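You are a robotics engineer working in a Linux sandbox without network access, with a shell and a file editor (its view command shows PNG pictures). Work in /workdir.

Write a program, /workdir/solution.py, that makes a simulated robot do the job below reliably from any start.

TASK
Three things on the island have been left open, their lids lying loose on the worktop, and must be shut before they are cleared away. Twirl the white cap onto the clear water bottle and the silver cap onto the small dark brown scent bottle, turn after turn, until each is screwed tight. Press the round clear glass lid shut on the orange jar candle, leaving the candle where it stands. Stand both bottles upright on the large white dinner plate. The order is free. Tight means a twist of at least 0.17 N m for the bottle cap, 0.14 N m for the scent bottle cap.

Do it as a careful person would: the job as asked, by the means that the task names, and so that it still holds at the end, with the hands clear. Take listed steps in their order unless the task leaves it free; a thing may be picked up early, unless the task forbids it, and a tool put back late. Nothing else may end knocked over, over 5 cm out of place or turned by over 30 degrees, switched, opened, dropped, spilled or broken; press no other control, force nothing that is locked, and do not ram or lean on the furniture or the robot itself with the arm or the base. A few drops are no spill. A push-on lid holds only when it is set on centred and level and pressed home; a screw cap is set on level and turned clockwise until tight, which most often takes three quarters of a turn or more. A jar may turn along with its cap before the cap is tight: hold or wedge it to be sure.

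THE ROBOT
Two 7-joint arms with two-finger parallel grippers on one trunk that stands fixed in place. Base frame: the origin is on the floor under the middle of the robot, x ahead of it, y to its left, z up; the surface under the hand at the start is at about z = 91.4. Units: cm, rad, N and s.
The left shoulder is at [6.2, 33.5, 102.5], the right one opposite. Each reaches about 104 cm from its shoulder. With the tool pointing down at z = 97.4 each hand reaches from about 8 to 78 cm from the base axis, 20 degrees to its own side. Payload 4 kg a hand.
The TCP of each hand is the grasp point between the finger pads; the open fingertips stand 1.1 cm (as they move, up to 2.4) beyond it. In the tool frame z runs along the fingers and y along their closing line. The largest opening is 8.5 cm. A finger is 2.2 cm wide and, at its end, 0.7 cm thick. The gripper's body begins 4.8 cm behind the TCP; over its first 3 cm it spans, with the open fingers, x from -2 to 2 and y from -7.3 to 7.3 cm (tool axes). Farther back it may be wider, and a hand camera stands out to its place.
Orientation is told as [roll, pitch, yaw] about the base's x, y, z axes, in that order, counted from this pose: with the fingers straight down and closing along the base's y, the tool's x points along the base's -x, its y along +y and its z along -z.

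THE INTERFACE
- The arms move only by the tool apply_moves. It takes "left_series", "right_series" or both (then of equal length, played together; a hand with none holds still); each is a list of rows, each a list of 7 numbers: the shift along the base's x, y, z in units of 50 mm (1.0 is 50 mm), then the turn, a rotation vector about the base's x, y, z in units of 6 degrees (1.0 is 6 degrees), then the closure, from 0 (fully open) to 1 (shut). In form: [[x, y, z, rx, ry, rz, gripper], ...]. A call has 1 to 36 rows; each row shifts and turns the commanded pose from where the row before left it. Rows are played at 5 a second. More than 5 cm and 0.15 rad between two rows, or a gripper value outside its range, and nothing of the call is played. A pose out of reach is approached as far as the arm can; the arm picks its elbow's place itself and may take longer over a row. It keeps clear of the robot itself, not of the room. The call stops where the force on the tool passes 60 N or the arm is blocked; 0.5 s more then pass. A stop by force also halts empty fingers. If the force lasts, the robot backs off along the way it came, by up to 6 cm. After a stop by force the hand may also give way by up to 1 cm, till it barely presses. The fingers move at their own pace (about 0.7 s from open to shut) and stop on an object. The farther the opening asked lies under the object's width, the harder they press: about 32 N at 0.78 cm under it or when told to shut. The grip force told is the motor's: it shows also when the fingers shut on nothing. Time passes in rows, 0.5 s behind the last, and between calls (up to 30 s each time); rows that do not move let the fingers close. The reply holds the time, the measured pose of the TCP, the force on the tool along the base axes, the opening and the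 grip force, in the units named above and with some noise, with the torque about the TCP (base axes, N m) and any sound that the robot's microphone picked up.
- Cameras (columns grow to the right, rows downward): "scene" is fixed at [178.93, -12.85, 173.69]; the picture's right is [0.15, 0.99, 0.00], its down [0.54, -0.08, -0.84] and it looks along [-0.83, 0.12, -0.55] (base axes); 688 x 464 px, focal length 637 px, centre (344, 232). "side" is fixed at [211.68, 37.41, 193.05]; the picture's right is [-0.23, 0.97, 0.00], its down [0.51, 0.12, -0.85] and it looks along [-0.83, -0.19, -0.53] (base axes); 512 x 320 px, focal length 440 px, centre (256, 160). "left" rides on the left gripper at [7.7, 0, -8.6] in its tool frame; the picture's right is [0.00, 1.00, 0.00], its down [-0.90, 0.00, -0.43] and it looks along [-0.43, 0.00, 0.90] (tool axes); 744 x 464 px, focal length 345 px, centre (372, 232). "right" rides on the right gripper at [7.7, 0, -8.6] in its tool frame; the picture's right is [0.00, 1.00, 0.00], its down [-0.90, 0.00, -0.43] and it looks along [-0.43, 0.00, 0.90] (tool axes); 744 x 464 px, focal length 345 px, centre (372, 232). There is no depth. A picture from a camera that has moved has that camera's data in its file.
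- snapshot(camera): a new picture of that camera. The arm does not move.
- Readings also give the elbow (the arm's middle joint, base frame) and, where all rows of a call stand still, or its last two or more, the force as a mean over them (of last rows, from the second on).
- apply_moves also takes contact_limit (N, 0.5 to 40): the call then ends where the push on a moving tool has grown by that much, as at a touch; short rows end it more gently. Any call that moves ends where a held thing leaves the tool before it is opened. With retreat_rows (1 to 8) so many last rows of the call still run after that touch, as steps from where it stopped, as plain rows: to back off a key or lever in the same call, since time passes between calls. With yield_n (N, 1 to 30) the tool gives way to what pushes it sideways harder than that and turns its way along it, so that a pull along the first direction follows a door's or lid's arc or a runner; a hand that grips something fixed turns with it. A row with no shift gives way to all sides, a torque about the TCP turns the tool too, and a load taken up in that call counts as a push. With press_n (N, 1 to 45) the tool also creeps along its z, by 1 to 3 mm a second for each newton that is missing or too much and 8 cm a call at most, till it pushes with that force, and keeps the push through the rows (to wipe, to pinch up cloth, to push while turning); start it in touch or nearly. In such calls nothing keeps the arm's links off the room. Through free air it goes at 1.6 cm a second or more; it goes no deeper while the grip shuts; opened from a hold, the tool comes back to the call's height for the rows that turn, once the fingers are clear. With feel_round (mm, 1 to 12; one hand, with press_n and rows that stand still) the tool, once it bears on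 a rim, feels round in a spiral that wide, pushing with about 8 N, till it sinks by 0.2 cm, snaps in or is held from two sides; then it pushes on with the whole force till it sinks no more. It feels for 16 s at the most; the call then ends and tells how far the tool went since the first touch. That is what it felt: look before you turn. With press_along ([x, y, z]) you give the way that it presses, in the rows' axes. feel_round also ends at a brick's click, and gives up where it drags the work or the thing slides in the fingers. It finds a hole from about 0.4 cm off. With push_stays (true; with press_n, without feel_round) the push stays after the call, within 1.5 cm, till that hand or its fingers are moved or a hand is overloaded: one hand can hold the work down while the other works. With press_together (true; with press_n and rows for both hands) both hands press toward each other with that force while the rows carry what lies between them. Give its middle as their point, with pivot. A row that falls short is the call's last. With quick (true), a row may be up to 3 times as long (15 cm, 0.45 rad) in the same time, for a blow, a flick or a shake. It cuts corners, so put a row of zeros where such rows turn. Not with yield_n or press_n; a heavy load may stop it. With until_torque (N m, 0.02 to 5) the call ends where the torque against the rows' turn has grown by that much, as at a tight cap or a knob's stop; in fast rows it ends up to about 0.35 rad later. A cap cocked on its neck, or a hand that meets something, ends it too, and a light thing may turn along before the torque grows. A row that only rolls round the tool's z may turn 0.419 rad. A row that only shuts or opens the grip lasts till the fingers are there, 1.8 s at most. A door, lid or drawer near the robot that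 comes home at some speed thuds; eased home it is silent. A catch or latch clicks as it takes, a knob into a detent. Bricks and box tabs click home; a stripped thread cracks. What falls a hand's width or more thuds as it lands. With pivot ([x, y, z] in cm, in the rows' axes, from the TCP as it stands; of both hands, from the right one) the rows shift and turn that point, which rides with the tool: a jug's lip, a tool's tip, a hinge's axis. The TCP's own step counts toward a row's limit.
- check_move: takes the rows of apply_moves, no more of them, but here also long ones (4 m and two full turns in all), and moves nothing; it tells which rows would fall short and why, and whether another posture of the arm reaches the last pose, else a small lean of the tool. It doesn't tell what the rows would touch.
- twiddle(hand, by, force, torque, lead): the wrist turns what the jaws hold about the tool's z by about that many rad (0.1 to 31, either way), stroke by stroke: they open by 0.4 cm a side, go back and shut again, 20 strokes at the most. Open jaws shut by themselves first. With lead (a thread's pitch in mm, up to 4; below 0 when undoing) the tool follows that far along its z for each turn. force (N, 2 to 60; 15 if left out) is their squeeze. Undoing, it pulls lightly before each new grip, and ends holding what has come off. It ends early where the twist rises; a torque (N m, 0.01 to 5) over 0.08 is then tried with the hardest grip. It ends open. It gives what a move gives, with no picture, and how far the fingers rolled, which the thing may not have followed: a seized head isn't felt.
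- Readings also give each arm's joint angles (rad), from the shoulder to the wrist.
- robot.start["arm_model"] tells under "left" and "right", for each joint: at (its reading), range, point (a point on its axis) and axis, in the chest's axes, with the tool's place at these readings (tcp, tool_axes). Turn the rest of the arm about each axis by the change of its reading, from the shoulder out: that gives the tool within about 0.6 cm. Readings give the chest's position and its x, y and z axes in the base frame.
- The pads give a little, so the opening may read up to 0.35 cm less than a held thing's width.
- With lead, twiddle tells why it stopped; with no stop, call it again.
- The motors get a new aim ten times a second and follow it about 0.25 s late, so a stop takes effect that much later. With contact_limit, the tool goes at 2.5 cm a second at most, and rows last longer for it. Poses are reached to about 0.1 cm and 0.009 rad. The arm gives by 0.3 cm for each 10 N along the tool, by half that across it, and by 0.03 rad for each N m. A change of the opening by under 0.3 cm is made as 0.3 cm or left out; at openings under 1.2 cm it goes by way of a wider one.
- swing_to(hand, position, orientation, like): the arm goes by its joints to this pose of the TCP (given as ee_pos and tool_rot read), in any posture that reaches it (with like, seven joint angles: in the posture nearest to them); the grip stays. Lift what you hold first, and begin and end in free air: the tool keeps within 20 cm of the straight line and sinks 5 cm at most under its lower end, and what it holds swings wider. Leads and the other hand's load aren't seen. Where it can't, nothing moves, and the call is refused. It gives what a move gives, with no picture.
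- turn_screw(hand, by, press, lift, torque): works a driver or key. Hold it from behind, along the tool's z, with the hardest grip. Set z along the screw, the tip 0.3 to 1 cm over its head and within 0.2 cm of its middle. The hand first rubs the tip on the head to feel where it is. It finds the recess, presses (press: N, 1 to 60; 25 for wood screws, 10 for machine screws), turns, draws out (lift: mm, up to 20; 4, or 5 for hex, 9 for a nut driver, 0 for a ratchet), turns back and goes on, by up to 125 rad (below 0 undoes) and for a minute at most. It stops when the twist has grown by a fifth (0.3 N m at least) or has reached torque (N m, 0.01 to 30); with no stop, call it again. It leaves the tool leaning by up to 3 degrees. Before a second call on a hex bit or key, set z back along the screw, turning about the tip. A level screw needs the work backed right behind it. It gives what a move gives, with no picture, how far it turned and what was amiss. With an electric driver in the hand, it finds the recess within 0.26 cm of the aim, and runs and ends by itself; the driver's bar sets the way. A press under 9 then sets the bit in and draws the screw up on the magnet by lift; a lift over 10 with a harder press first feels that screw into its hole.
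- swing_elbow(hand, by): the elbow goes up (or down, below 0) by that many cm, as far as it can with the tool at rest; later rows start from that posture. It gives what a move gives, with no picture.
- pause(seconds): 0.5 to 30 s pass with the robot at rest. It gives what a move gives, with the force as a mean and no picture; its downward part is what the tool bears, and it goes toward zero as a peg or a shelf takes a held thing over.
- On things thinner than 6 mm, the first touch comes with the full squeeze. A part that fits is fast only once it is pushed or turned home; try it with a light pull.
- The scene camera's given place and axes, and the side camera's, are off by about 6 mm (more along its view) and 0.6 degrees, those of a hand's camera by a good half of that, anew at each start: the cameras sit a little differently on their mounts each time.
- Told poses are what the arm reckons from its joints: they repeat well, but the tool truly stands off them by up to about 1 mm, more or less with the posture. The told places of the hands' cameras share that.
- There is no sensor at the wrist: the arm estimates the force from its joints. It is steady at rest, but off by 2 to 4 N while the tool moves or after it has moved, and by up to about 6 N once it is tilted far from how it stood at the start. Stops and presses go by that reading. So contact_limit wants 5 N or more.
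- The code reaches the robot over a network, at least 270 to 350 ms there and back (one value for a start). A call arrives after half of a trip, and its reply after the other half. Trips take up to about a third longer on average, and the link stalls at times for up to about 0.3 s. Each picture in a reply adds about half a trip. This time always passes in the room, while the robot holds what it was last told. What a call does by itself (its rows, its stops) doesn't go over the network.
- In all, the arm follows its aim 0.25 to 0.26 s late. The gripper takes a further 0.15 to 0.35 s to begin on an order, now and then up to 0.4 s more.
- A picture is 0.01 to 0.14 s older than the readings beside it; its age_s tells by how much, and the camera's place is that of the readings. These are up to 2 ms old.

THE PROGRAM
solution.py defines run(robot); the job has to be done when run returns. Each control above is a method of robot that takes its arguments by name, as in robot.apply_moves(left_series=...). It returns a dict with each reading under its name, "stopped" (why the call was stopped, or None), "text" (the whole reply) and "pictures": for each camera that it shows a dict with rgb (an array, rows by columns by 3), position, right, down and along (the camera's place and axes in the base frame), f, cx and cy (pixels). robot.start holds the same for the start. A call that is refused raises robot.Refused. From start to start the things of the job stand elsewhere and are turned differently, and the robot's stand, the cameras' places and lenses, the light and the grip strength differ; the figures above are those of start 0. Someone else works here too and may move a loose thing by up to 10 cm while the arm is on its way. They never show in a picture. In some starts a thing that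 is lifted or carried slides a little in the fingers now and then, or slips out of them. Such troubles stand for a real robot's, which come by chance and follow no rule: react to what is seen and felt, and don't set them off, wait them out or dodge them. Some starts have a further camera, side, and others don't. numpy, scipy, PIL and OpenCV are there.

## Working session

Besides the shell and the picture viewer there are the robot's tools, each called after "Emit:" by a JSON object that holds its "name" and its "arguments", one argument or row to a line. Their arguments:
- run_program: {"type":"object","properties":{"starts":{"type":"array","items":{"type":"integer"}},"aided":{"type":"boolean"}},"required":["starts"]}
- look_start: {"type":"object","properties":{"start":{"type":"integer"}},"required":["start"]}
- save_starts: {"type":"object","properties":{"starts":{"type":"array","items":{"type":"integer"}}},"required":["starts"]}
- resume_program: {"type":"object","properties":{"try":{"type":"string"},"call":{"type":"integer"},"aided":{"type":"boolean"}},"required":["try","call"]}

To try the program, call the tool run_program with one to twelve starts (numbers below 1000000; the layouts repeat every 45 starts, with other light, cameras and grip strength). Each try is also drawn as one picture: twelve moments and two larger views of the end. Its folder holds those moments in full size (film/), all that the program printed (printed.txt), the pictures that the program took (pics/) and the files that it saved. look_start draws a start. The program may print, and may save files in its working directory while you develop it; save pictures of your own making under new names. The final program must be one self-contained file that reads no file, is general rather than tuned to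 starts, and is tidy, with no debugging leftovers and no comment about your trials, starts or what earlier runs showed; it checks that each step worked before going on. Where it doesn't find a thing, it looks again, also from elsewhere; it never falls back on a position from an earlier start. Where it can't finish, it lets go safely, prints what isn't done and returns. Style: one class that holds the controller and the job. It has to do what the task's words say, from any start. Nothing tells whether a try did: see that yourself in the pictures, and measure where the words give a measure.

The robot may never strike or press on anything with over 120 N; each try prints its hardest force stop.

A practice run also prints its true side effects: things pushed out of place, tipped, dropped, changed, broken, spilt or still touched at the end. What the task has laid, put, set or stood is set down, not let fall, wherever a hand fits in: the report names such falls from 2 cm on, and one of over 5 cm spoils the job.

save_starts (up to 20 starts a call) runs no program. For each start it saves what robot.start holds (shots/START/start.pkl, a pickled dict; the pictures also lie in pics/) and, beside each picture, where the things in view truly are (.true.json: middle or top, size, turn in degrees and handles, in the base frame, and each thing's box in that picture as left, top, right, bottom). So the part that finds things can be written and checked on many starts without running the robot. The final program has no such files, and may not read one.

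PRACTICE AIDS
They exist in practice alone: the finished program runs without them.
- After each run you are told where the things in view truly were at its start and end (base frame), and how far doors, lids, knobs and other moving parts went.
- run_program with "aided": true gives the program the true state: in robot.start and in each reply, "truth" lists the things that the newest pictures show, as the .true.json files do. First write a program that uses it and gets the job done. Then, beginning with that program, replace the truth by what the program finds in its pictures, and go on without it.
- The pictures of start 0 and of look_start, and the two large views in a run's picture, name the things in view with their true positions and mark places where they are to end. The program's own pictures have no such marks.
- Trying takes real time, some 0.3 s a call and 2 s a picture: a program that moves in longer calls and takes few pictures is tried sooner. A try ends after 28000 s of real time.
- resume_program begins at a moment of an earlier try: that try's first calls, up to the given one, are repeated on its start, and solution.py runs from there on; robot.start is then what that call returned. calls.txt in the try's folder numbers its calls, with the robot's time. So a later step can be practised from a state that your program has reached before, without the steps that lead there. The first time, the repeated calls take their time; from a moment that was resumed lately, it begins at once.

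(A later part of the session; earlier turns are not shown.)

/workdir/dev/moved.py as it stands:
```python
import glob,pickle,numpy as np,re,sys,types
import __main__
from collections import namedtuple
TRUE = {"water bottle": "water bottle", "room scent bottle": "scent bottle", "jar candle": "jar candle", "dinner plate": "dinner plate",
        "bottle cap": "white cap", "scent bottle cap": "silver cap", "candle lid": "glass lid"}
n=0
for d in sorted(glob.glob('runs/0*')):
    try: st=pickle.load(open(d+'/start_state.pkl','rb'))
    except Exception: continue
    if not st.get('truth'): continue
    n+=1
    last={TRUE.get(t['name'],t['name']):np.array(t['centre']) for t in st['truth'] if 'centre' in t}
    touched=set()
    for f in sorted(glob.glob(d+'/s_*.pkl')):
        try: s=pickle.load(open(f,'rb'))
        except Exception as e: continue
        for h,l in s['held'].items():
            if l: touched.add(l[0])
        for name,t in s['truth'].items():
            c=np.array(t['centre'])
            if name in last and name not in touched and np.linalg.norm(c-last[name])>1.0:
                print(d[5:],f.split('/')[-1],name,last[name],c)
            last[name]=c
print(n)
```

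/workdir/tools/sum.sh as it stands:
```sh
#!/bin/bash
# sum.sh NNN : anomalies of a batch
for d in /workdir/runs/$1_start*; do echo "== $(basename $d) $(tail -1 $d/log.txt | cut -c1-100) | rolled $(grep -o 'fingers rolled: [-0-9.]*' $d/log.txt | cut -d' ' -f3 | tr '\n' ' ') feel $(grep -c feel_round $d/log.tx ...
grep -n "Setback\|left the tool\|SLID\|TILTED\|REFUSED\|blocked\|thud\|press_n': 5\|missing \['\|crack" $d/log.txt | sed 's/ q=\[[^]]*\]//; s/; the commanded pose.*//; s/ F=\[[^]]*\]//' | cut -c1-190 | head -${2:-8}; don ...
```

Emit:
{"name": "run_program", "arguments": {
  "starts": [123,124,125,126,127,128,130,131,132,133,134,135],
  "aided": true
}}

```text
start 123: the program ran to its end; ended at 389 s after 162 calls; force stops 0; side effects: none; picture: runs/029_start123/film.png
truly, at the start (base frame, cm): room scent bottle middle [39.6, -19.6, 97.6], turned -95.0 degrees; jar candle middle [91.9, -20.4, 97.1], turned 115.0 degrees; dinner plate middle [72.0, 15.0, 92.6], turned -141.0 degrees; water bottle middle [48.6, -10.9, 100.5], turned -118.0 degrees; scent bottle cap middle [47.0, 8.4, 92.2], turned -90.0 degrees; bottle cap middle [47.0, -31.6, 92.0], turned -90.0 degrees
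truly, at the end (base frame, cm): room scent bottle middle [68.2, 15.1, 98.2], turned -16.0 degrees; jar candle middle [91.9, -20.4, 97.1], turned 115.0 degrees; dinner plate middle [72.0, 15.0, 92.6], turned -141.0 degrees; water bottle middle [75.8, 12.7, 101.2], turned -93.0 degrees; bottle cap middle [75.8, 12.7, 110.0], turned 51.0 degrees; candle lid middle [91.9, -20.4, 102.7], turned -87.0 degrees; scent bottle cap middle [68.2, 15.1, 103.9], turned 18.0 degrees
truly, parts that move: spray head slides from 0 (shut) to 70 (open) mm: -0 at the start, -0 to -0 on the way, -0 at the end; spray button slides from 0 (shut) to 3 (open) mm: -0 at the start, -0 to -0 on the way, -0 at the end
The job is done.

start 124: the program ran to its end; ended at 480 s after 180 calls; force stops 0; side effects: none; picture: runs/029_start124/film.png
truly, at the start (base frame, cm): room scent bottle middle [32.0, -6.3, 97.6], turned 87.0 degrees; jar candle middle [69.3, 1.6, 97.1], turned -2.0 degrees; dinner plate middle [49.2, 32.1, 92.6], turned -87.0 degrees; water bottle middle [44.6, -27.5, 100.5], turned 77.0 degrees; bottle cap middle [26.3, -20.0, 92.0], turned -90.0 degrees; scent bottle cap middle [26.3, 20.0, 92.2], turned -90.0 degrees
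truly, at the end (base frame, cm): room scent bottle middle [45.9, 31.2, 98.2], turned 41.0 degrees; jar candle middle [69.3, 1.6, 97.1], turned -2.0 degrees; dinner plate middle [49.2, 32.1, 92.6], turned -87.0 degrees; water bottle middle [53.6, 30.8, 101.2], turned -159.0 degrees; candle lid middle [69.4, 1.6, 102.8], turned -71.0 degrees; scent bottle cap middle [45.9, 31.2, 103.9], turned -71.0 degrees; paper towel middle [93.8, -35.6, 107.1], its own corners [[100.0, -35.9, 93.9], [86.5, -33.7, 93.3], [95.5, -44.1, 116.3], [99.8, -35.8, 121.4]], 20% lying open; bottle cap middle [53.6, 30.8, 110.0], turned 100.0 degrees
truly, parts that move: spray head slides from 0 (shut) to 70 (open) mm: -0 at the start, -0 to -0 on the way, -0 at the end; tap spout turns from 0 (shut) to 90 (open) degrees: -31.3 at the start, -31.3 to -31.3 on the way, -31.3 at the end; spray button slides from 0 (shut) to 3 (open) mm: -0 at the start, -0 to -0 on the way, -0 at the end
Setback: the water bottle has been moved.
The job is done.

start 125: the program ran to its end; ended at 456 s after 190 calls; force stops 0; side effects: none; picture: runs/029_start125/film.png
truly, at the start (base frame, cm): room scent bottle middle [35.9, 6.5, 97.6], turned -3.0 degrees; jar candle middle [90.6, -23.3, 97.1], turned 70.0 degrees; dinner plate middle [91.9, 20.8, 92.6], turned 125.0 degrees; water bottle middle [38.6, -30.7, 100.5], turned 173.0 degrees; scent bottle cap middle [48.2, 10.0, 92.2], turned -90.0 degrees; bottle cap middle [48.2, -30.0, 92.0], turned -90.0 degrees
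truly, at the end (base frame, cm): room scent bottle middle [88.1, 20.7, 98.2], turned 86.0 degrees; jar candle middle [90.6, -23.3, 97.1], turned 70.0 degrees; dinner plate middle [91.9, 20.8, 92.6], turned 125.0 degrees; water bottle middle [95.2, 19.1, 101.2], turned -138.0 degrees; candle lid middle [90.6, -23.3, 102.8], turned -86.0 degrees
truly, parts that move: spray head slides from 0 (shut) to 70 (open) mm: -0 at the start, -0 to -0 on the way, -0 at the end; spray button slides from 0 (shut) to 3 (open) mm: -0 at the start, -0 to -0 on the way, -0 at the end
The job is done.

start 126: the program ran to its end; ended at 385 s after 141 calls; force stops 0; side effects: none; picture: runs/029_start126/film.png
truly, at the start (base frame, cm): room scent bottle middle [57.2, 7.0, 97.6], turned -107.0 degrees; jar candle middle [84.6, -7.3, 97.1], turned 72.0 degrees; dinner plate middle [88.6, 18.2, 92.6], turned 166.0 degrees; water bottle middle [35.6, -13.1, 100.5], turned -144.0 degrees; scent bottle cap middle [39.0, 10.0, 92.2], turned -90.0 degrees; bottle cap middle [39.0, -30.0, 92.0], turned -90.0 degrees
truly, at the end (base frame, cm): room scent bottle middle [85.3, 18.0, 98.2], turned -148.0 degrees; jar candle middle [84.6, -7.3, 97.1], turned 72.0 degrees; dinner plate middle [88.6, 18.2, 92.6], turned 166.0 degrees; water bottle middle [92.7, 16.2, 101.2], turned -82.0 degrees; candle lid middle [84.6, -7.3, 102.7], turned -75.0 degrees; bottle cap middle [92.7, 16.2, 110.0], turned 91.0 degrees; scent bottle cap middle [85.3, 18.0, 103.9], turned -33.0 degrees
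truly, parts that move: spray button slides from 0 (shut) to 3 (open) mm: -0 at the start, -0 to -0 on the way, -0 at the end; spray head slides from 0 (shut) to 70 (open) mm: -0 at the start, -0 to -0 on the way, -0 at the end
The job is done.

start 127: the program ran to its end; ended at 450 s after 181 calls; force stops 0; side effects: none; picture: runs/029_start127/film.png
truly, at the start (base frame, cm): room scent bottle middle [64.7, 12.3, 97.6], turned -9.0 degrees; jar candle middle [94.5, -20.3, 97.1], turned -83.0 degrees; dinner plate middle [94.6, 13.2, 92.6], turned -135.0 degrees; water bottle middle [53.1, -26.2, 100.5], turned 164.0 degrees; scent bottle cap middle [61.1, 20.0, 92.2], turned -90.0 degrees; bottle cap middle [61.1, -20.0, 92.0], turned -90.0 degrees
truly, at the end (base frame, cm): room scent bottle middle [90.6, 13.2, 98.2], turned -11.0 degrees; jar candle middle [94.5, -20.3, 97.1], turned -83.0 degrees; dinner plate middle [94.6, 13.2, 92.6], turned -135.0 degrees; water bottle middle [98.4, 11.3, 101.2], turned 179.0 degrees; candle lid middle [94.5, -20.3, 102.7], turned -94.0 degrees; paper towel middle [93.7, -35.7, 107.1], its own corners [[100.0, -35.9, 93.9], [86.5, -33.8, 93.3], [95.5, -44.1, 116.3], [99.8, -35.8, 121.4]], 20% lying open; scent bottle cap middle [90.6, 13.2, 103.9], turned -7.0 degrees; bottle cap middle [98.4, 11.3, 110.0], turned 11.0 degrees
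truly, parts that move: spray head slides from 0 (shut) to 70 (open) mm: -0 at the start, -0 to -0 on the way, -0 at the end; tap spout turns from 0 (shut) to 90 (open) degrees: -31.3 at the start, -31.3 to -31.3 on the way, -31.3 at the end; spray button slides from 0 (shut) to 3 (open) mm: -0 at the start, -0 to -0 on the way, -0 at the end
The job is done.

start 128: the program ran to its end; ended at 522 s after 219 calls; force stops 0; side effects: none; picture: runs/029_start128/film.png
truly, at the start (base frame, cm): room scent bottle middle [41.1, 5.8, 97.6], turned -32.0 degrees; jar candle middle [89.2, -6.4, 97.1], turned -108.0 degrees; dinner plate middle [91.0, 31.6, 92.6], turned -25.0 degrees; water bottle middle [68.1, -20.0, 100.5], turned 23.0 degrees; scent bottle cap middle [52.0, 13.1, 92.2], turned -90.0 degrees; bottle cap middle [52.0, -26.9, 92.0], turned -90.0 degrees
truly, at the end (base frame, cm): room scent bottle middle [87.4, 31.1, 98.2], turned -2.0 degrees; jar candle middle [89.2, -6.4, 97.1], turned -108.0 degrees; dinner plate middle [91.0, 31.6, 92.6], turned -25.0 degrees; water bottle middle [95.5, 30.6, 101.2], turned 45.0 degrees; candle lid middle [89.2, -6.4, 102.7], turned -81.0 degrees
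truly, parts that move: spray head slides from 0 (shut) to 70 (open) mm: -0 at the start, -0 to -0 on the way, -0 at the end; spray button slides from 0 (shut) to 3 (open) mm: -0 at the start, -0 to -0 on the way, -0 at the end
The job is done.

start 130: the program ran to its end; ended at 463 s after 191 calls; force stops 0; side effects: none; picture: runs/029_start130/film.png
truly, at the start (base frame, cm): room scent bottle middle [60.7, -5.8, 97.6], turned 58.0 degrees; jar candle middle [75.4, -16.0, 97.1], turned -40.0 degrees; dinner plate middle [65.7, 23.1, 92.6], turned 56.0 degrees; water bottle middle [58.5, -17.6, 100.5], turned -42.0 degrees; scent bottle cap middle [34.1, 10.0, 92.2], turned -90.0 degrees; bottle cap middle [34.1, -30.0, 92.0], turned -90.0 degrees
truly, at the end (base frame, cm): room scent bottle middle [61.9, 22.9, 98.2], turned 98.0 degrees; jar candle middle [75.4, -16.0, 97.1], turned -39.0 degrees; dinner plate middle [65.7, 23.1, 92.6], turned 56.0 degrees; water bottle middle [69.8, 21.4, 101.2], turned -47.0 degrees; candle lid middle [75.4, -16.0, 102.7], turned -77.0 degrees; bottle cap middle [69.8, 21.4, 110.0], turned 40.0 degrees; scent bottle cap middle [61.9, 22.9, 103.9], turned 72.0 degrees
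truly, parts that move: spray button slides from 0 (shut) to 3 (open) mm: -0 at the start, -0 to -0 on the way, -0 at the end; disposal switch turns from -6 (shut) to 6 (open) degrees: -6 at the start, -6 to -6 on the way, -6 at the end; right base unit door turns from 0 (shut) to 108 (open) degrees: 0 at the start, 0 to 0 on the way, 0 at the end; left base unit door turns from 0 (shut) to 108 (open) degrees: 0 at the start, 0 to 0 on the way, 0 at the end
The job is done.

start 131: the program ran to its end; ended at 420 s after 164 calls; force stops 0; side effects: none; picture: runs/029_start131/film.png
truly, at the start (base frame, cm): room scent bottle middle [29.7, -3.3, 97.6], turned 169.0 degrees; jar candle middle [69.5, -10.1, 97.1], turned -138.0 degrees; dinner plate middle [71.0, 20.9, 92.6], turned -128.0 degrees; water bottle middle [36.0, -25.5, 100.5], turned -26.0 degrees; scent bottle cap middle [27.9, 10.0, 92.2], turned -90.0 degrees; bottle cap middle [27.9, -30.0, 92.0], turned -90.0 degrees
truly, at the end (base frame, cm): room scent bottle middle [67.2, 20.9, 98.2], turned 111.0 degrees; jar candle middle [69.5, -10.1, 97.1], turned -138.0 degrees; dinner plate middle [71.0, 20.9, 92.6], turned -128.0 degrees; water bottle middle [75.1, 18.9, 101.2], turned 63.0 degrees; candle lid middle [69.5, -10.1, 102.7], turned -73.0 degrees; bottle cap middle [75.1, 18.9, 110.0], turned -143.0 degrees; scent bottle cap middle [67.2, 20.9, 103.9], turned -95.0 degrees
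truly, parts that move: spray button slides from 0 (shut) to 3 (open) mm: -0 at the start, -0 to -0 on the way, -0 at the end; spray head slides from 0 (shut) to 70 (open) mm: -0 at the start, -0 to -0 on the way, -0 at the end
The job is done.

start 132: the program ran to its end; ended at 430 s after 173 calls; force stops 0; side effects: none; picture: runs/029_start132/film.png
truly, at the start (base frame, cm): room scent bottle middle [44.8, 30.8, 97.6], turned 65.0 degrees; jar candle middle [96.6, -3.6, 97.1], turned -1.0 degrees; dinner plate middle [70.4, 32.1, 92.6], turned -91.0 degrees; water bottle middle [40.8, -10.5, 100.5], turned -1.0 degrees; bottle cap middle [48.8, -20.0, 92.0], turned -90.0 degrees; scent bottle cap middle [48.8, 20.0, 92.2], turned -90.0 degrees
truly, at the end (base frame, cm): room scent bottle middle [66.9, 31.2, 98.2], turned 47.0 degrees; jar candle middle [96.6, -3.6, 97.1], turned -1.0 degrees; dinner plate middle [70.4, 32.1, 92.6], turned -91.0 degrees; water bottle middle [74.6, 33.1, 101.2], turned 58.0 degrees; candle lid middle [96.6, -3.6, 102.7], turned -83.0 degrees; paper towel middle [93.7, -35.7, 107.1], its own corners [[100.0, -35.9, 93.9], [86.5, -33.8, 93.3], [95.5, -44.1, 116.3], [99.8, -35.8, 121.4]], 20% lying open
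truly, parts that move: spray head slides from 0 (shut) to 70 (open) mm: -0 at the start, -0 to -0 on the way, -0 at the end; tap spout turns from 0 (shut) to 90 (open) degrees: -31.3 at the start, -31.3 to -31.3 on the way, -31.3 at the end; spray button slides from 0 (shut) to 3 (open) mm: -0 at the start, -0 to -0 on the way, -0 at the end
The job is done.

start 133: the program ran to its end; ended at 430 s after 182 calls; force stops 0; side effects: none; picture: runs/029_start133/film.png
truly, at the start (base frame, cm): room scent bottle middle [44.6, 28.2, 97.6], turned 160.0 degrees; jar candle middle [61.2, -17.9, 97.1], turned -151.0 degrees; dinner plate middle [73.0, 9.3, 92.6], turned -54.0 degrees; water bottle middle [48.0, -17.7, 100.5], turned -43.0 degrees; scent bottle cap middle [38.9, 20.0, 92.2], turned -90.0 degrees; bottle cap middle [38.9, -20.0, 92.0], turned -90.0 degrees
truly, at the end (base frame, cm): room scent bottle middle [69.3, 10.0, 98.2], turned 106.0 degrees; jar candle middle [61.2, -17.9, 97.1], turned -151.0 degrees; dinner plate middle [73.0, 9.3, 92.6], turned -54.0 degrees; water bottle middle [76.4, 6.9, 101.2], turned -9.0 degrees; bottle cap middle [76.4, 6.9, 110.0], turned 138.0 degrees; candle lid middle [61.2, -17.9, 102.7], turned -101.0 degrees; scent bottle cap middle [69.3, 10.0, 103.9], turned 106.0 degrees
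truly, parts that move: spray button slides from 0 (shut) to 3 (open) mm: -0 at the start, -0 to -0 on the way, -0 at the end; spray head slides from 0 (shut) to 70 (open) mm: -0 at the start, -0 to -0 on the way, -0 at the end
The job is done.

start 134: the program ran to its end; ended at 647 s after 313 calls; force stops 0; side effects: none; picture: runs/029_start134/film.png
truly, at the start (base frame, cm): room scent bottle middle [50.7, 14.4, 97.6], turned 90.0 degrees; jar candle middle [80.0, -5.2, 97.1], turned -124.0 degrees; dinner plate middle [81.8, 25.7, 92.6], turned 176.0 degrees; water bottle middle [44.7, -2.4, 100.5], turned -109.0 degrees; scent bottle cap middle [34.2, 20.0, 92.2], turned -90.0 degrees; bottle cap middle [34.2, -20.0, 92.0], turned -90.0 degrees
truly, at the end (base frame, cm): room scent bottle middle [78.6, 24.5, 98.2], turned 40.0 degrees; jar candle middle [80.0, -5.2, 97.1], turned -124.0 degrees; dinner plate middle [81.8, 25.7, 92.6], turned 176.0 degrees; water bottle middle [86.6, 25.7, 101.2], turned 15.0 degrees; candle lid middle [80.0, -5.2, 102.7], turned -80.0 degrees
truly, parts that move: spray head slides from 0 (shut) to 70 (open) mm: -0 at the start, -0 to -0 on the way, -0 at the end; spray button slides from 0 (shut) to 3 (open) mm: -0 at the start, -0 to -0 on the way, -0 at the end
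The job is done.

start 135: the program ran to its end; ended at 526 s after 210 calls; force stops 0; side effects: none; picture: runs/029_start135/film.png
truly, at the start (base frame, cm): room scent bottle middle [67.2, 14.8, 97.6], turned -81.0 degrees; jar candle middle [67.3, -15.9, 97.1], turned 164.0 degrees; dinner plate middle [94.8, 24.8, 92.6], turned -100.0 degrees; water bottle middle [70.4, -1.1, 100.5], turned 117.0 degrees; scent bottle cap middle [61.8, 10.0, 92.2], turned -90.0 degrees; bottle cap middle [61.8, -30.0, 92.0], turned -90.0 degrees
truly, at the end (base frame, cm): room scent bottle middle [91.2, 24.3, 98.2], turned -5.0 degrees; jar candle middle [67.3, -15.9, 97.1], turned 163.0 degrees; dinner plate middle [94.8, 24.8, 92.6], turned -100.0 degrees; water bottle middle [99.2, 23.1, 101.2], turned 124.0 degrees; candle lid middle [67.3, -15.9, 102.8], turned -94.0 degrees
truly, parts that move: spray button slides from 0 (shut) to 3 (open) mm: -0 at the start, -0 to -0 on the way, -0 at the end; spray head slides from 0 (shut) to 70 (open) mm: -0 at the start, -0 to -0 on the way, -0 at the end
The job is done.
```

```bash
cd /workdir; tools/sum.sh 029 12; grep -l "leant\|was blocked" runs/029*/log.txt; grep -c "keep_elbow_up" runs/029*/log.txt | grep -v ":0"; sed 's/ q=\[[^]]*\]//' runs/029_start124/log.txt | grep -n -B14 -A22 "^Setback" | cut -c1-200; python dev/moved.py | grep 029_
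```

```text
== 029_start123 The job is done. | rolled 4.538 4.817  feel 0 surveys 2
== 029_start124 The job is done. | rolled 4.363 4.608  feel 0 surveys 3
59:Setback: the water bottle has been moved.
155:  #164 t=448 _run_code/press_lid l {'press_n': 5, 'press_along': [0, 0, -1]} p=[69.77, 1.89, 106.61] w=0.00 gf=11 heard: snap (5s)
== 029_start125 The job is done. | rolled 4.643 4.52  feel 0 surveys 2
== 029_start126 The job is done. | rolled 4.643 4.538  feel 0 surveys 2
== 029_start127 The job is done. | rolled 4.538 4.712  feel 0 surveys 2
== 029_start128 The job is done. | rolled 4.381 4.346  feel 0 surveys 2
== 029_start130 The job is done. | rolled 4.538 4.712  feel 0 surveys 2
== 029_start131 The job is done. | rolled 4.643 4.346  feel 0 surveys 2
== 029_start132 The job is done. | rolled 4.363 4.643  feel 0 surveys 2
== 029_start133 The job is done. | rolled 4.817 4.817  feel 0 surveys 2
== 029_start134 The job is done. | rolled 4.363 4.625  feel 0 surveys 2
== 029_start135 The job is done. | rolled 4.555 4.608  feel 0 surveys 2
45-  #43 t=106 try_neck/carry r  p=[44.68, -27.61, 112.96] w=3.15 gf=19 F=[1.1, 0.1, 0.4]  (4s)
46-  #44 t=109 try_neck/lower r {'contact_limit': 6.0} p=[44.67, -27.62, 111.75] w=3.15 gf=19 F=[1.9, 0.2, 0.9] stopped in row 10 (right hand): touch (10s)
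47-  #45 t=139 cap_bottle/twirl r {'by': 12.0, 'torque': 0.32, 'lead': 3.0} p=[44.66, -27.53, 111.5] w=4.77 gf=0 F=[0.8, -0.5, -0.3] fingers rolled: 4.363; strokes: 4; stopped: the twist at the wrist 
48-  #46 t=141 shut_a_bottle/cap_bottle r  p=[44.65, -27.5, 115.47] w=4.77 gf=0 F=[1.6, 0.1, 0.7]  (6s)
49-  #47 t=142 fly/rise r  p=[44.68, -27.62, 124.43] w=4.77 gf=0 F=[1.8, 0.7, 0.5]  (4s)
50-  #48 t=146 fly/swing r  p=[29.07, -60.57, 128.43] w=4.77 gf=0 F=[1.7, 0.5, 0.0]  (14s)
51-  #49 t=152 deliver/carry l  p=[55.18, 13.73, 104.81] w=5.81 gf=18 F=[-0.1, 0.3, -2.4]  (19s)
52-   slide water bottle 0.10 err [-0.14, -0.06, -0.08]
53-  #52 t=156 deliver/carry l  p=[53.48, 30.7, 104.76] w=5.81 gf=18 F=[-1.2, 0.1, -0.5]  (10s)
54-   slide water bottle -0.10 err [-0.06, 0.08, -0.13]
55-  #55 t=163 touch_down/lower l {'contact_limit': 6.0} p=[53.53, 30.65, 98.6] w=5.81 gf=18 F=[-1.4, -0.6, 0.4] stopped in row 21 (left hand): touch (16s)
56-  #56 t=164 let_go/set_jaws l  p=[53.53, 30.65, 98.59] w=8.51 gf=0 F=[-1.3, -0.8, -0.1]  (4s)
57-  #57 t=167 deliver/let_go l  p=[46.78, 26.25, 100.05] w=8.51 gf=0 F=[-1.2, 2.0, -0.3]  (3s)
58-   saw water bottle [53.6, 30.7, 92.0] s=0.57 err=[0.02, -0.14, 0.0]
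59:Setback: the water bottle has been moved.
60-  #59 t=169 _run_code/clear_hands l  p=[44.38, 24.51, 100.62] w=8.51 gf=0 F=[-0.4, 0.7, -0.6]  (3s)
61-  #60 t=171 clear_hands/rise l  p=[44.37, 24.62, 124.4] w=8.51 gf=0 F=[-0.5, 0.9, -0.1]  (4s)
62-  #61 t=182 fly/swing l  p=[42.02, 17.96, 134.01] w=8.51 gf=0 F=[-0.5, -0.3, -1.7]  (17s)
63-  #63 t=185 survey/fly l  p=[67.91, 12.05, 131.16] w=8.51 gf=0 F=[1.0, 1.3, -2.1]  (4s)
64-  #65 t=191 fly/swing l  p=[29.18, 60.55, 128.4] w=8.51 gf=0 F=[0.4, -0.3, -1.2]  (7s)
65-  #66 t=195 fly/swing r  p=[41.96, -17.98, 134.04] w=4.77 gf=0 F=[2.5, 0.2, 1.2]  (5s)
66-  #67 t=196 survey/set_jaws r  p=[42.03, -18.02, 133.97] w=8.51 gf=0 F=[2.2, -0.2, 0.7]  (3s)
67-  #69 t=200 survey/fly r  p=[67.91, -12.0, 131.17] w=8.51 gf=0 F=[2.1, 1.3, 2.2]  (5s)
68-   mounts {'left': [-0.03, 0.15, 0.47, 0.03, 0.05, -0.34], 'right': [0.04, 0.22, 0.4, -0.24, 0.04, -0.28], 'scene': [-0.27, 0.37, 0.06, 0.05, -0.15, -0.08]}
69-   found dinner plate [49.2, 32.0, 91.4] s=1.03 err=[0.05, -0.15, 0.0]
70-   found jar candle [69.4, 1.5, 91.4] s=1.25 err=[0.05, -0.1, 0.0]
71-   found scent bottle [32.0, -6.4, 91.4] s=0.88 err=[0.0, -0.1, 0.0] yaw err -0
72-   found water bottle [53.6, 30.6, 92.0] s=1.02 err=[0.05, -0.15, 0.0]
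73-   found glass lid [70.1, -20.0, 91.4] s=1.17 err=[0.1, -0.05, 0.0]
74-   found silver cap [26.4, 20.0, 91.4] s=0.99 err=[0.15, -0.05, 0.0]
75-   missing [] 10s
76-  #71 t=216 fly/swing r  p=[29.18, -60.53, 128.38] w=8.51 gf=0 F=[0.2, -0.1, 1.8]  (20s)
77-  #72 t=230 fly/swing l  p=[32.56, 1.58, 124.39] w=8.51 gf=0 F=[5.0, -1.4, -3.6]  (18s)
78-  #73 t=232 take/set_jaws l  p=[32.57, 1.58, 124.39] w=7.44 gf=0 F=[5.1, -1.4, -3.8]  (3s)
79-  #76 t=235 move/take l  p=[32.4, 1.51, 98.35] w=7.40 gf=0 F=[2.5, -2.3, -1.2]  (4s)
80-   saw scent bottle [31.9, -6.5, 91.4] s=1.10 err=[-0.1, -0.2, 0.0] yaw err -0
81-  #78 t=238 move/take l  p=[31.9, -6.43, 97.02] w=7.44 gf=0 F=[2.4, 0.6, -2.9]  (4s)
```

```bash
cd /workdir; grep -c try_neck/lower runs/029*/log.txt; sed 's/ q=\[[^]]*\]//' runs/029_start134/log.txt | grep -n "try_neck/lower\|slide\|saw\|twirl\|shut_on" | cut -c1-200
```

```text
runs/029_start123/log.txt:4
runs/029_start124/log.txt:6
runs/029_start125/log.txt:18
runs/029_start126/log.txt:2
runs/029_start127/log.txt:9
runs/029_start128/log.txt:13
runs/029_start130/log.txt:4
runs/029_start131/log.txt:7
runs/029_start132/log.txt:9
runs/029_start133/log.txt:4
runs/029_start134/log.txt:69
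runs/029_start135/log.txt:4
19:   saw water bottle [44.8, -2.4, 91.4] s=1.17 err=[0.15, -0.0, 0.0]
22:  #19 t=62 shut_on/set_jaws l  p=[44.8, -2.35, 110.4] w=2.69 gf=32 F=[2.6, -0.9, -0.4]  (2s)
24:   slide water bottle 0.00 err [0.07, -0.04, 0.05]
28:   saw water bottle [40.6, -3.9, 91.4] s=1.20 err=[0.16, -0.02, -0.0]
33:   saw water bottle [40.5, -3.6, 91.4] s=0.97 err=[0.06, 0.33, -0.0]
35:  #35 t=94 shut_on/set_jaws l  p=[40.42, -3.6, 98.23] w=5.83 gf=6 F=[0.7, -1.3, -3.4]  (7s)
36:  #36 t=96 shut_on/set_jaws l  p=[40.42, -3.58, 98.24] w=5.71 gf=16 F=[0.8, -0.8, -4.2]  (4s)
40:   saw white cap [34.2, -20.0, 91.4] s=1.13 err=[-0.05, 0.05, 0.0]
42:  #44 t=108 shut_on/set_jaws r  p=[34.11, -19.93, 94.08] w=3.17 gf=34 F=[1.6, 1.6, 3.5]  (5s)
44:   slide white cap 0.00 err [0.0, 0.0, -0.05]
45:   saw water bottle [40.4, -3.9, 91.4] s=1.08 err=[-0.1, 0.07, -0.0]
48:  #49 t=119 try_neck/lower r {'contact_limit': 6.0} p=[40.46, -3.82, 112.38] w=3.17 gf=34 F=[2.7, 1.4, 3.8] stopped in row 6 (right hand): touch (7s)
50:  #51 t=123 try_neck/lower r {'contact_limit': 6.0} p=[40.39, -3.65, 112.36] w=3.17 gf=34 F=[1.8, -0.4, 1.4] stopped in row 6 (right hand): touch (8s)
53:  #54 t=127 try_neck/lower r {'contact_limit': 6.0} p=[40.62, -3.78, 112.36] w=3.17 gf=34 F=[-0.1, 1.9, 2.6] stopped in row 6 (right hand): touch (7s)
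55:  #56 t=130 try_neck/lower r {'contact_limit': 6.0} p=[40.24, -3.8, 112.38] w=3.17 gf=34 F=[1.2, 1.7, 1.6] stopped in row 6 (right hand): touch (8s)
57:  #58 t=133 try_neck/lower r {'contact_limit': 6.0} p=[40.41, -3.97, 112.35] w=3.17 gf=34 F=[0.0, 1.2, 3.5] stopped in row 6 (right hand): touch (7s)
59:  #60 t=137 try_neck/lower r {'contact_limit': 6.0} p=[40.57, -3.69, 112.36] w=3.17 gf=34 F=[-1.7, 1.0, 1.9] stopped in row 8 (right hand): touch (9s)
62:  #63 t=141 try_neck/lower r {'contact_limit': 6.0} p=[40.33, -3.66, 112.36] w=3.17 gf=34 F=[1.7, -0.5, 2.8] stopped in row 6 (right hand): touch (5s)
64:  #65 t=144 try_neck/lower r {'contact_limit': 6.0} p=[40.53, -3.96, 112.35] w=3.17 gf=34 F=[1.2, -1.6, 0.4] stopped in row 6 (right hand): touch (8s)
66:  #67 t=148 try_neck/lower r {'contact_limit': 6.0} p=[40.22, -4.03, 112.35] w=3.17 gf=34 F=[0.4, 1.0, 2.9] stopped in row 5 (right hand): touch (7s)
68:  #69 t=151 try_neck/lower r {'contact_limit': 6.0} p=[40.46, -3.47, 112.36] w=3.17 gf=34 F=[2.6, 1.2, 1.8] stopped in row 7 (right hand): touch (8s)
70:  #71 t=154 try_neck/lower r {'contact_limit': 6.0} p=[40.72, -3.83, 112.35] w=3.17 gf=34 F=[-2.1, 1.8, 1.7] stopped in row 6 (right hand): touch (7s)
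73:  #74 t=159 try_neck/lower r {'contact_limit': 6.0} p=[40.23, -3.8, 112.37] w=3.17 gf=34 F=[1.8, 1.7, 3.8] stopped in row 6 (right hand): touch (8s)
75:  #76 t=162 try_neck/lower r {'contact_limit': 6.0} p=[40.32, -4.12, 112.36] w=3.17 gf=34 F=[0.4, 1.0, 3.0] stopped in row 6 (right hand): touch (8s)
77:  #78 t=166 try_neck/lower r {'contact_limit': 6.0} p=[40.62, -3.5, 112.34] w=3.17 gf=34 F=[0.3, -0.3, 2.4] stopped in row 7 (right hand): touch (8s)
81:  #82 t=171 try_neck/lower r {'contact_limit': 6.0} p=[40.68, -3.7, 112.36] w=3.17 gf=34 F=[-0.3, 0.2, 3.4] stopped in row 6 (right hand): touch (6s)
83:  #84 t=174 try_neck/lower r {'contact_limit': 6.0} p=[40.3, -3.52, 112.34] w=3.17 gf=33 F=[1.4, 0.8, 3.4] stopped in row 6 (right hand): touch (7s)
85:  #86 t=177 try_neck/lower r {'contact_limit': 6.0} p=[40.67, -3.99, 112.34] w=3.17 gf=34 F=[0.0, 0.2, 4.5] stopped in row 6 (right hand): touch (7s)
87:  #88 t=180 try_neck/lower r {'contact_limit': 6.0} p=[40.11, -3.64, 112.34] w=3.17 gf=34 F=[0.9, 0.9, 3.2] stopped in row 6 (right hand): touch (7s)
89:  #90 t=184 try_neck/lower r {'contact_limit': 6.0} p=[40.56, -4.15, 112.35] w=3.17 gf=34 F=[0.7, 2.0, 1.9] stopped in row 6 (right hand): touch (8s)
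91:  #92 t=187 try_neck/lower r {'contact_limit': 6.0} p=[40.12, -3.94, 112.38] w=3.17 gf=34 F=[0.3, 0.0, 3.5] stopped in row 6 (right hand): touch (7s)
93:  #94 t=190 try_neck/lower r {'contact_limit': 6.0} p=[40.22, -4.21, 112.36] w=3.17 gf=34 F=[0.1, 0.9, 3.1] stopped in row 6 (right hand): touch (7s)
95:  #96 t=194 try_neck/lower r {'contact_limit': 6.0} p=[40.65, -3.51, 112.34] w=3.17 gf=34 F=[0.7, 1.3, 3.0] stopped in row 6 (right hand): touch (8s)
98:  #99 t=198 try_neck/lower r {'contact_limit': 6.0} p=[40.2, -3.5, 112.33] w=3.17 gf=34 F=[0.1, 1.0, 1.5] stopped in row 5 (right hand): touch (6s)
102:  #103 t=204 try_neck/lower r {'contact_limit': 6.0} p=[40.77, -4.07, 112.35] w=3.17 gf=34 F=[-0.2, 2.4, 3.7] stopped in row 7 (right hand): touch (8s)
105:  #106 t=208 try_neck/lower r {'contact_limit': 6.0} p=[40.13, -4.07, 112.34] w=3.17 gf=35 F=[-0.4, -0.5, 3.1] stopped in row 6 (right hand): touch (6s)
107:  #108 t=211 try_neck/lower r {'contact_limit': 6.0} p=[40.41, -3.4, 112.34] w=3.17 gf=34 F=[0.8, 1.8, 2.9] stopped in row 6 (right hand): touch (5s)
109:  #110 t=214 try_neck/lower r {'contact_limit': 6.0} p=[40.81, -3.81, 112.33] w=3.17 gf=34 F=[-0.8, 1.8, 4.2] stopped in row 7 (right hand): touch (7s)
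111:  #112 t=218 try_neck/lower r {'contact_limit': 6.0} p=[40.0, -3.85, 112.35] w=3.17 gf=34 F=[1.1, 0.7, 3.4] stopped in row 6 (right hand): touch (6s)
113:  #114 t=221 try_neck/lower r {'contact_limit': 6.0} p=[40.46, -4.24, 112.34] w=3.17 gf=34 F=[0.1, -0.3, 2.3] stopped in row 6 (right hand): touch (7s)
115:  #116 t=224 try_neck/lower r {'contact_limit': 6.0} p=[40.49, -3.46, 112.36] w=3.17 gf=34 F=[-0.3, 1.6, 2.6] stopped in row 6 (right hand): touch (5s)
117:  #118 t=228 try_neck/lower r {'contact_limit': 6.0} p=[40.82, -3.62, 112.33] w=3.17 gf=35 F=[0.0, 1.2, 2.1] stopped in row 6 (right hand): touch (5s)
119:  #120 t=231 try_neck/lower r {'contact_limit': 6.0} p=[40.3, -3.39, 112.36] w=3.17 gf=34 F=[1.9, 0.0, 2.0] stopped in row 6 (right hand): touch (5s)
121:  #122 t=234 try_neck/lower r {'contact_limit': 6.0} p=[40.8, -4.02, 112.34] w=3.17 gf=34 F=[0.0, 1.4, 4.1] stopped in row 6 (right hand): touch (5s)
123:  #124 t=238 try_neck/lower r {'contact_limit': 6.0} p=[40.0, -3.62, 112.35] w=3.17 gf=34 F=[-1.3, -0.7, 2.6] stopped in row 6 (right hand): touch (7s)
126:  #127 t=242 try_neck/lower r {'contact_limit': 6.0} p=[40.47, -4.25, 112.34] w=3.17 gf=34 F=[-1.6, 1.3, 3.7] stopped in row 6 (right hand): touch (7s)
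128:  #129 t=245 try_neck/lower r {'contact_limit': 6.0} p=[39.99, -3.99, 112.37] w=3.17 gf=34 F=[0.5, 2.1, 2.9] stopped in row 6 (right hand): touch (6s)
130:  #131 t=249 try_neck/lower r {'contact_limit': 6.0} p=[40.26, -4.27, 112.34] w=3.17 gf=34 F=[0.5, -0.7, 2.8] stopped in row 6 (right hand): touch (7s)
133:  #134 t=253 try_neck/lower r {'contact_limit': 6.0} p=[40.76, -3.45, 112.34] w=3.17 gf=34 F=[0.4, 0.3, 3.8] stopped in row 7 (right hand): touch (8s)
135:  #136 t=256 try_neck/lower r {'contact_limit': 6.0} p=[40.89, -3.49, 112.37] w=3.17 gf=34 F=[-0.8, -0.6, 2.8] stopped in row 6 (right hand): touch (5s)
137:  #138 t=259 try_neck/lower r {'contact_limit': 6.0} p=[40.07, -3.32, 112.34] w=3.17 gf=34 F=[0.0, 2.1, 3.3] stopped in row 6 (right hand): touch (5s)
139:  #140 t=262 try_neck/lower r {'contact_limit': 6.0} p=[39.99, -3.59, 112.36] w=3.17 gf=34 F=[-1.5, 0.4, 3.1] stopped in row 6 (right hand): touch (5s)
141:  #142 t=266 try_neck/lower r {'contact_limit': 6.0} p=[40.66, -4.27, 112.35] w=3.17 gf=34 F=[0.8, 2.5, 2.8] stopped in row 6 (right hand): touch (5s)
143:  #144 t=269 try_neck/lower r {'contact_limit': 6.0} p=[40.85, -4.11, 112.35] w=3.17 gf=34 F=[-0.6, 0.4, 2.8] stopped in row 6 (right hand): touch (6s)
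145:  #146 t=272 try_neck/lower r {'contact_limit': 6.0} p=[39.98, -4.19, 112.35] w=3.17 gf=34 F=[0.5, -0.7, 1.9] stopped in row 6 (right hand): touch (7s)
147:  #148 t=276 try_neck/lower r {'contact_limit': 6.0} p=[40.12, -4.23, 112.36] w=3.17 gf=34 F=[0.2, 0.7, 1.2] stopped in row 6 (right hand): touch (6s)
149:  #150 t=279 try_neck/lower r {'contact_limit': 6.0} p=[40.78, -3.44, 112.33] w=3.17 gf=35 F=[-0.6, 0.7, 2.6] stopped in row 6 (right hand): touch (6s)
151:  #152 t=283 try_neck/lower r {'contact_limit': 6.0} p=[40.03, -3.33, 112.35] w=3.17 gf=34 F=[-1.8, 0.8, 3.5] stopped in row 6 (right hand): touch (6s)
153:  #154 t=286 try_neck/lower r {'contact_limit': 6.0} p=[40.82, -4.29, 112.34] w=3.17 gf=34 F=[0.2, -0.1, 1.9] stopped in row 6 (right hand): touch (5s)
156:  #157 t=291 try_neck/lower r {'contact_limit': 6.0} p=[39.98, -4.25, 112.36] w=3.17 gf=34 F=[0.1, 1.2, 3.0] stopped in row 6 (right hand): touch (6s)
160:   slide white cap 0.08 err [-0.05, -0.05, -0.0]
161:   saw water bottle [40.5, -3.7, 91.4] s=1.11 err=[-0.06, 0.21, -0.04]
165:  #165 t=301 try_neck/lower r {'contact_limit': 6.0} p=[40.52, -3.55, 112.33] w=3.17 gf=34 F=[0.8, -0.2, 3.4] stopped in row 6 (right hand): touch (5s)
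167:  #167 t=304 try_neck/lower r {'contact_limit': 6.0} p=[40.51, -3.45, 112.34] w=3.17 gf=34 F=[0.2, 1.0, 3.8] stopped in row 6 (right hand): touch (6s)
169:  #169 t=308 try_neck/lower r {'contact_limit': 6.0} p=[40.61, -3.64, 112.34] w=3.17 gf=34 F=[-1.2, -0.6, 2.8] stopped in row 7 (right hand): touch (7s)
171:  #171 t=311 try_neck/lower r {'contact_limit': 6.0} p=[40.42, -3.59, 112.33] w=3.17 gf=34 F=[0.5, 0.5, 2.4] stopped in row 6 (right hand): touch (6s)
173:  #173 t=315 try_neck/lower r {'contact_limit': 6.0} p=[40.53, -3.79, 112.34] w=3.17 gf=34 F=[0.7, 0.7, 3.1] stopped in row 7 (right hand): touch (7s)
175:  #175 t=318 try_neck/lower r {'contact_limit': 6.0} p=[40.56, -3.49, 112.34] w=3.17 gf=34 F=[1.1, 0.3, 1.3] stopped in row 6 (right hand): touch (5s)
177:  #177 t=322 try_neck/lower r {'contact_limit': 6.0} p=[40.37, -3.36, 112.34] w=3.17 gf=34 F=[0.3, 1.4, 2.3] stopped in row 7 (right hand): touch (7s)
179:  #179 t=325 try_neck/lower r {'contact_limit': 6.0} p=[40.6, -3.8, 112.32] w=3.17 gf=35 F=[-0.1, 1.8, 3.0] stopped in row 7 (right hand): touch (7s)
181:  #181 t=328 try_neck/lower r {'contact_limit': 6.0} p=[40.43, -3.76, 112.33] w=3.17 gf=35 F=[-0.5, 1.3, 3.8] stopped in row 7 (right hand): touch (7s)
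183:  #183 t=332 try_neck/lower r {'contact_limit': 6.0} p=[40.41, -3.33, 112.34] w=3.17 gf=34 F=[0.8, 2.3, 2.4] stopped in row 7 (right hand): touch (7s)
185:  #185 t=335 try_neck/lower r {'contact_limit': 6.0} p=[40.8, -3.61, 112.33] w=3.17 gf=34 F=[0.0, -0.2, 1.9] stopped in row 6 (right hand): touch (6s)
187:  #187 t=338 try_neck/lower r {'contact_limit': 6.0} p=[40.3, -3.6, 112.34] w=3.17 gf=34 F=[0.6, 0.8, 4.2] stopped in row 6 (right hand): touch (7s)
189:  #189 t=342 try_neck/lower r {'contact_limit': 6.0} p=[40.45, -3.88, 112.33] w=3.17 gf=35 F=[-0.3, 1.4, 3.6] stopped in row 7 (right hand): touch (8s)
191:  #191 t=345 try_neck/lower r {'contact_limit': 6.0} p=[40.64, -3.35, 112.34] w=3.17 gf=34 F=[-0.6, -0.3, 1.8] stopped in row 6 (right hand): touch (6s)
193:  #193 t=348 try_neck/lower r {'contact_limit': 6.0} p=[40.84, -3.44, 112.32] w=3.17 gf=34 F=[1.1, 2.0, 2.4] stopped in row 7 (right hand): touch (6s)
195:  #195 t=352 try_neck/lower r {'contact_limit': 6.0} p=[40.39, -3.34, 112.33] w=3.17 gf=34 F=[-1.9, 1.1, 1.5] stopped in row 6 (right hand): touch (7s)
197:  #197 t=355 try_neck/lower r {'contact_limit': 6.0} p=[40.72, -3.73, 112.35] w=3.17 gf=34 F=[1.1, 1.1, 0.8] stopped in row 7 (right hand): touch (7s)
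199:  #199 t=359 try_neck/lower r {'contact_limit': 6.0} p=[40.24, -3.41, 112.34] w=3.17 gf=34 F=[-0.6, 0.0, 3.4] stopped in row 6 (right hand): touch (7s)
202:  #202 t=364 try_neck/lower r {'contact_limit': 6.0} p=[40.55, -3.87, 111.71] w=3.17 gf=34 F=[0.6, 0.3, 2.6] stopped in row 10 (right hand): touch (9s)
203:  #203 t=394 cap_bottle/twirl r {'by': 12.0, 'torque': 0.32, 'lead': 3.0} p=[40.53, -3.81, 111.42] w=4.73 gf=0 F=[-0.4, -1.1, 3.6] fingers rolled: 4.363; strokes: 4; stopped: the twist at the wris
208:   slide water bottle 0.10 err [-0.17, -0.27, -0.13]
210:   slide water bottle 0.10 err [-0.25, -0.2, -0.21]
214:   saw water bottle [86.4, 25.3, 92.0] s=0.63 err=[-0.22, -0.42, 0.0]
220:   saw scent bottle [50.7, 14.4, 91.4] s=1.04 err=[0.0, 0.05, 0.0] yaw err -2
223:  #227 t=457 shut_on/set_jaws r  p=[50.68, 14.42, 96.83] w=4.44 gf=35 F=[-4.6, -1.6, 1.9]  (2s)
227:   saw silver cap [34.3, 20.0, 91.4] s=1.30 err=[0.1, 0.0, 0.0]
230:  #236 t=471 shut_on/set_jaws l  p=[34.3, 20.05, 94.05] w=2.69 gf=32 F=[1.2, -2.1, 1.7]  (4s)
232:   slide silver cap -0.04 err [0.05, -0.08, -0.02]
233:   saw scent bottle [50.8, 14.4, 91.4] s=0.84 err=[0.06, -0.04, 0.0] yaw err -2
236:  #241 t=481 try_neck/lower l {'contact_limit': 6.0} p=[50.71, 14.37, 105.37] w=2.69 gf=32 F=[0.9, -1.1, 1.7] stopped in row 12 (left hand): touch (8s)
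237:  #242 t=510 cap_bottle/twirl l {'by': 12.0, 'torque': 0.29000000000000004, 'lead': 3.0} p=[50.64, 14.44, 105.1] w=4.08 gf=0 F=[1.9, -2.1, 0.9] fingers rolled: 4.625; strokes: 4; stopped: the twis
243:   slide scent bottle -0.10 err [-0.03, 0.02, 0.12]
245:   slide scent bottle 0.10 err [-0.01, 0.07, 0.03]
249:   saw scent bottle [78.6, 24.6, 92.0] s=0.91 err=[0.01, 0.06, 0.0] yaw err -1
253:   saw jar candle [80.2, -5.1, 91.4] s=1.41 err=[0.15, 0.1, 0.0]
255:   saw glass lid [75.1, -19.9, 91.4] s=1.10 err=[0.05, 0.1, 0.0]
259:   saw glass lid [75.1, -19.9, 91.4] s=1.11 err=[0.05, 0.1, 0.0]
268:   saw jar candle [80.2, -5.1, 91.4] s=0.78 err=[0.2, 0.15, 0.0]
278:   saw glass lid [80.0, -5.3, 101.6] s=1.00 err=[0.05, -0.05, -0.1]
```

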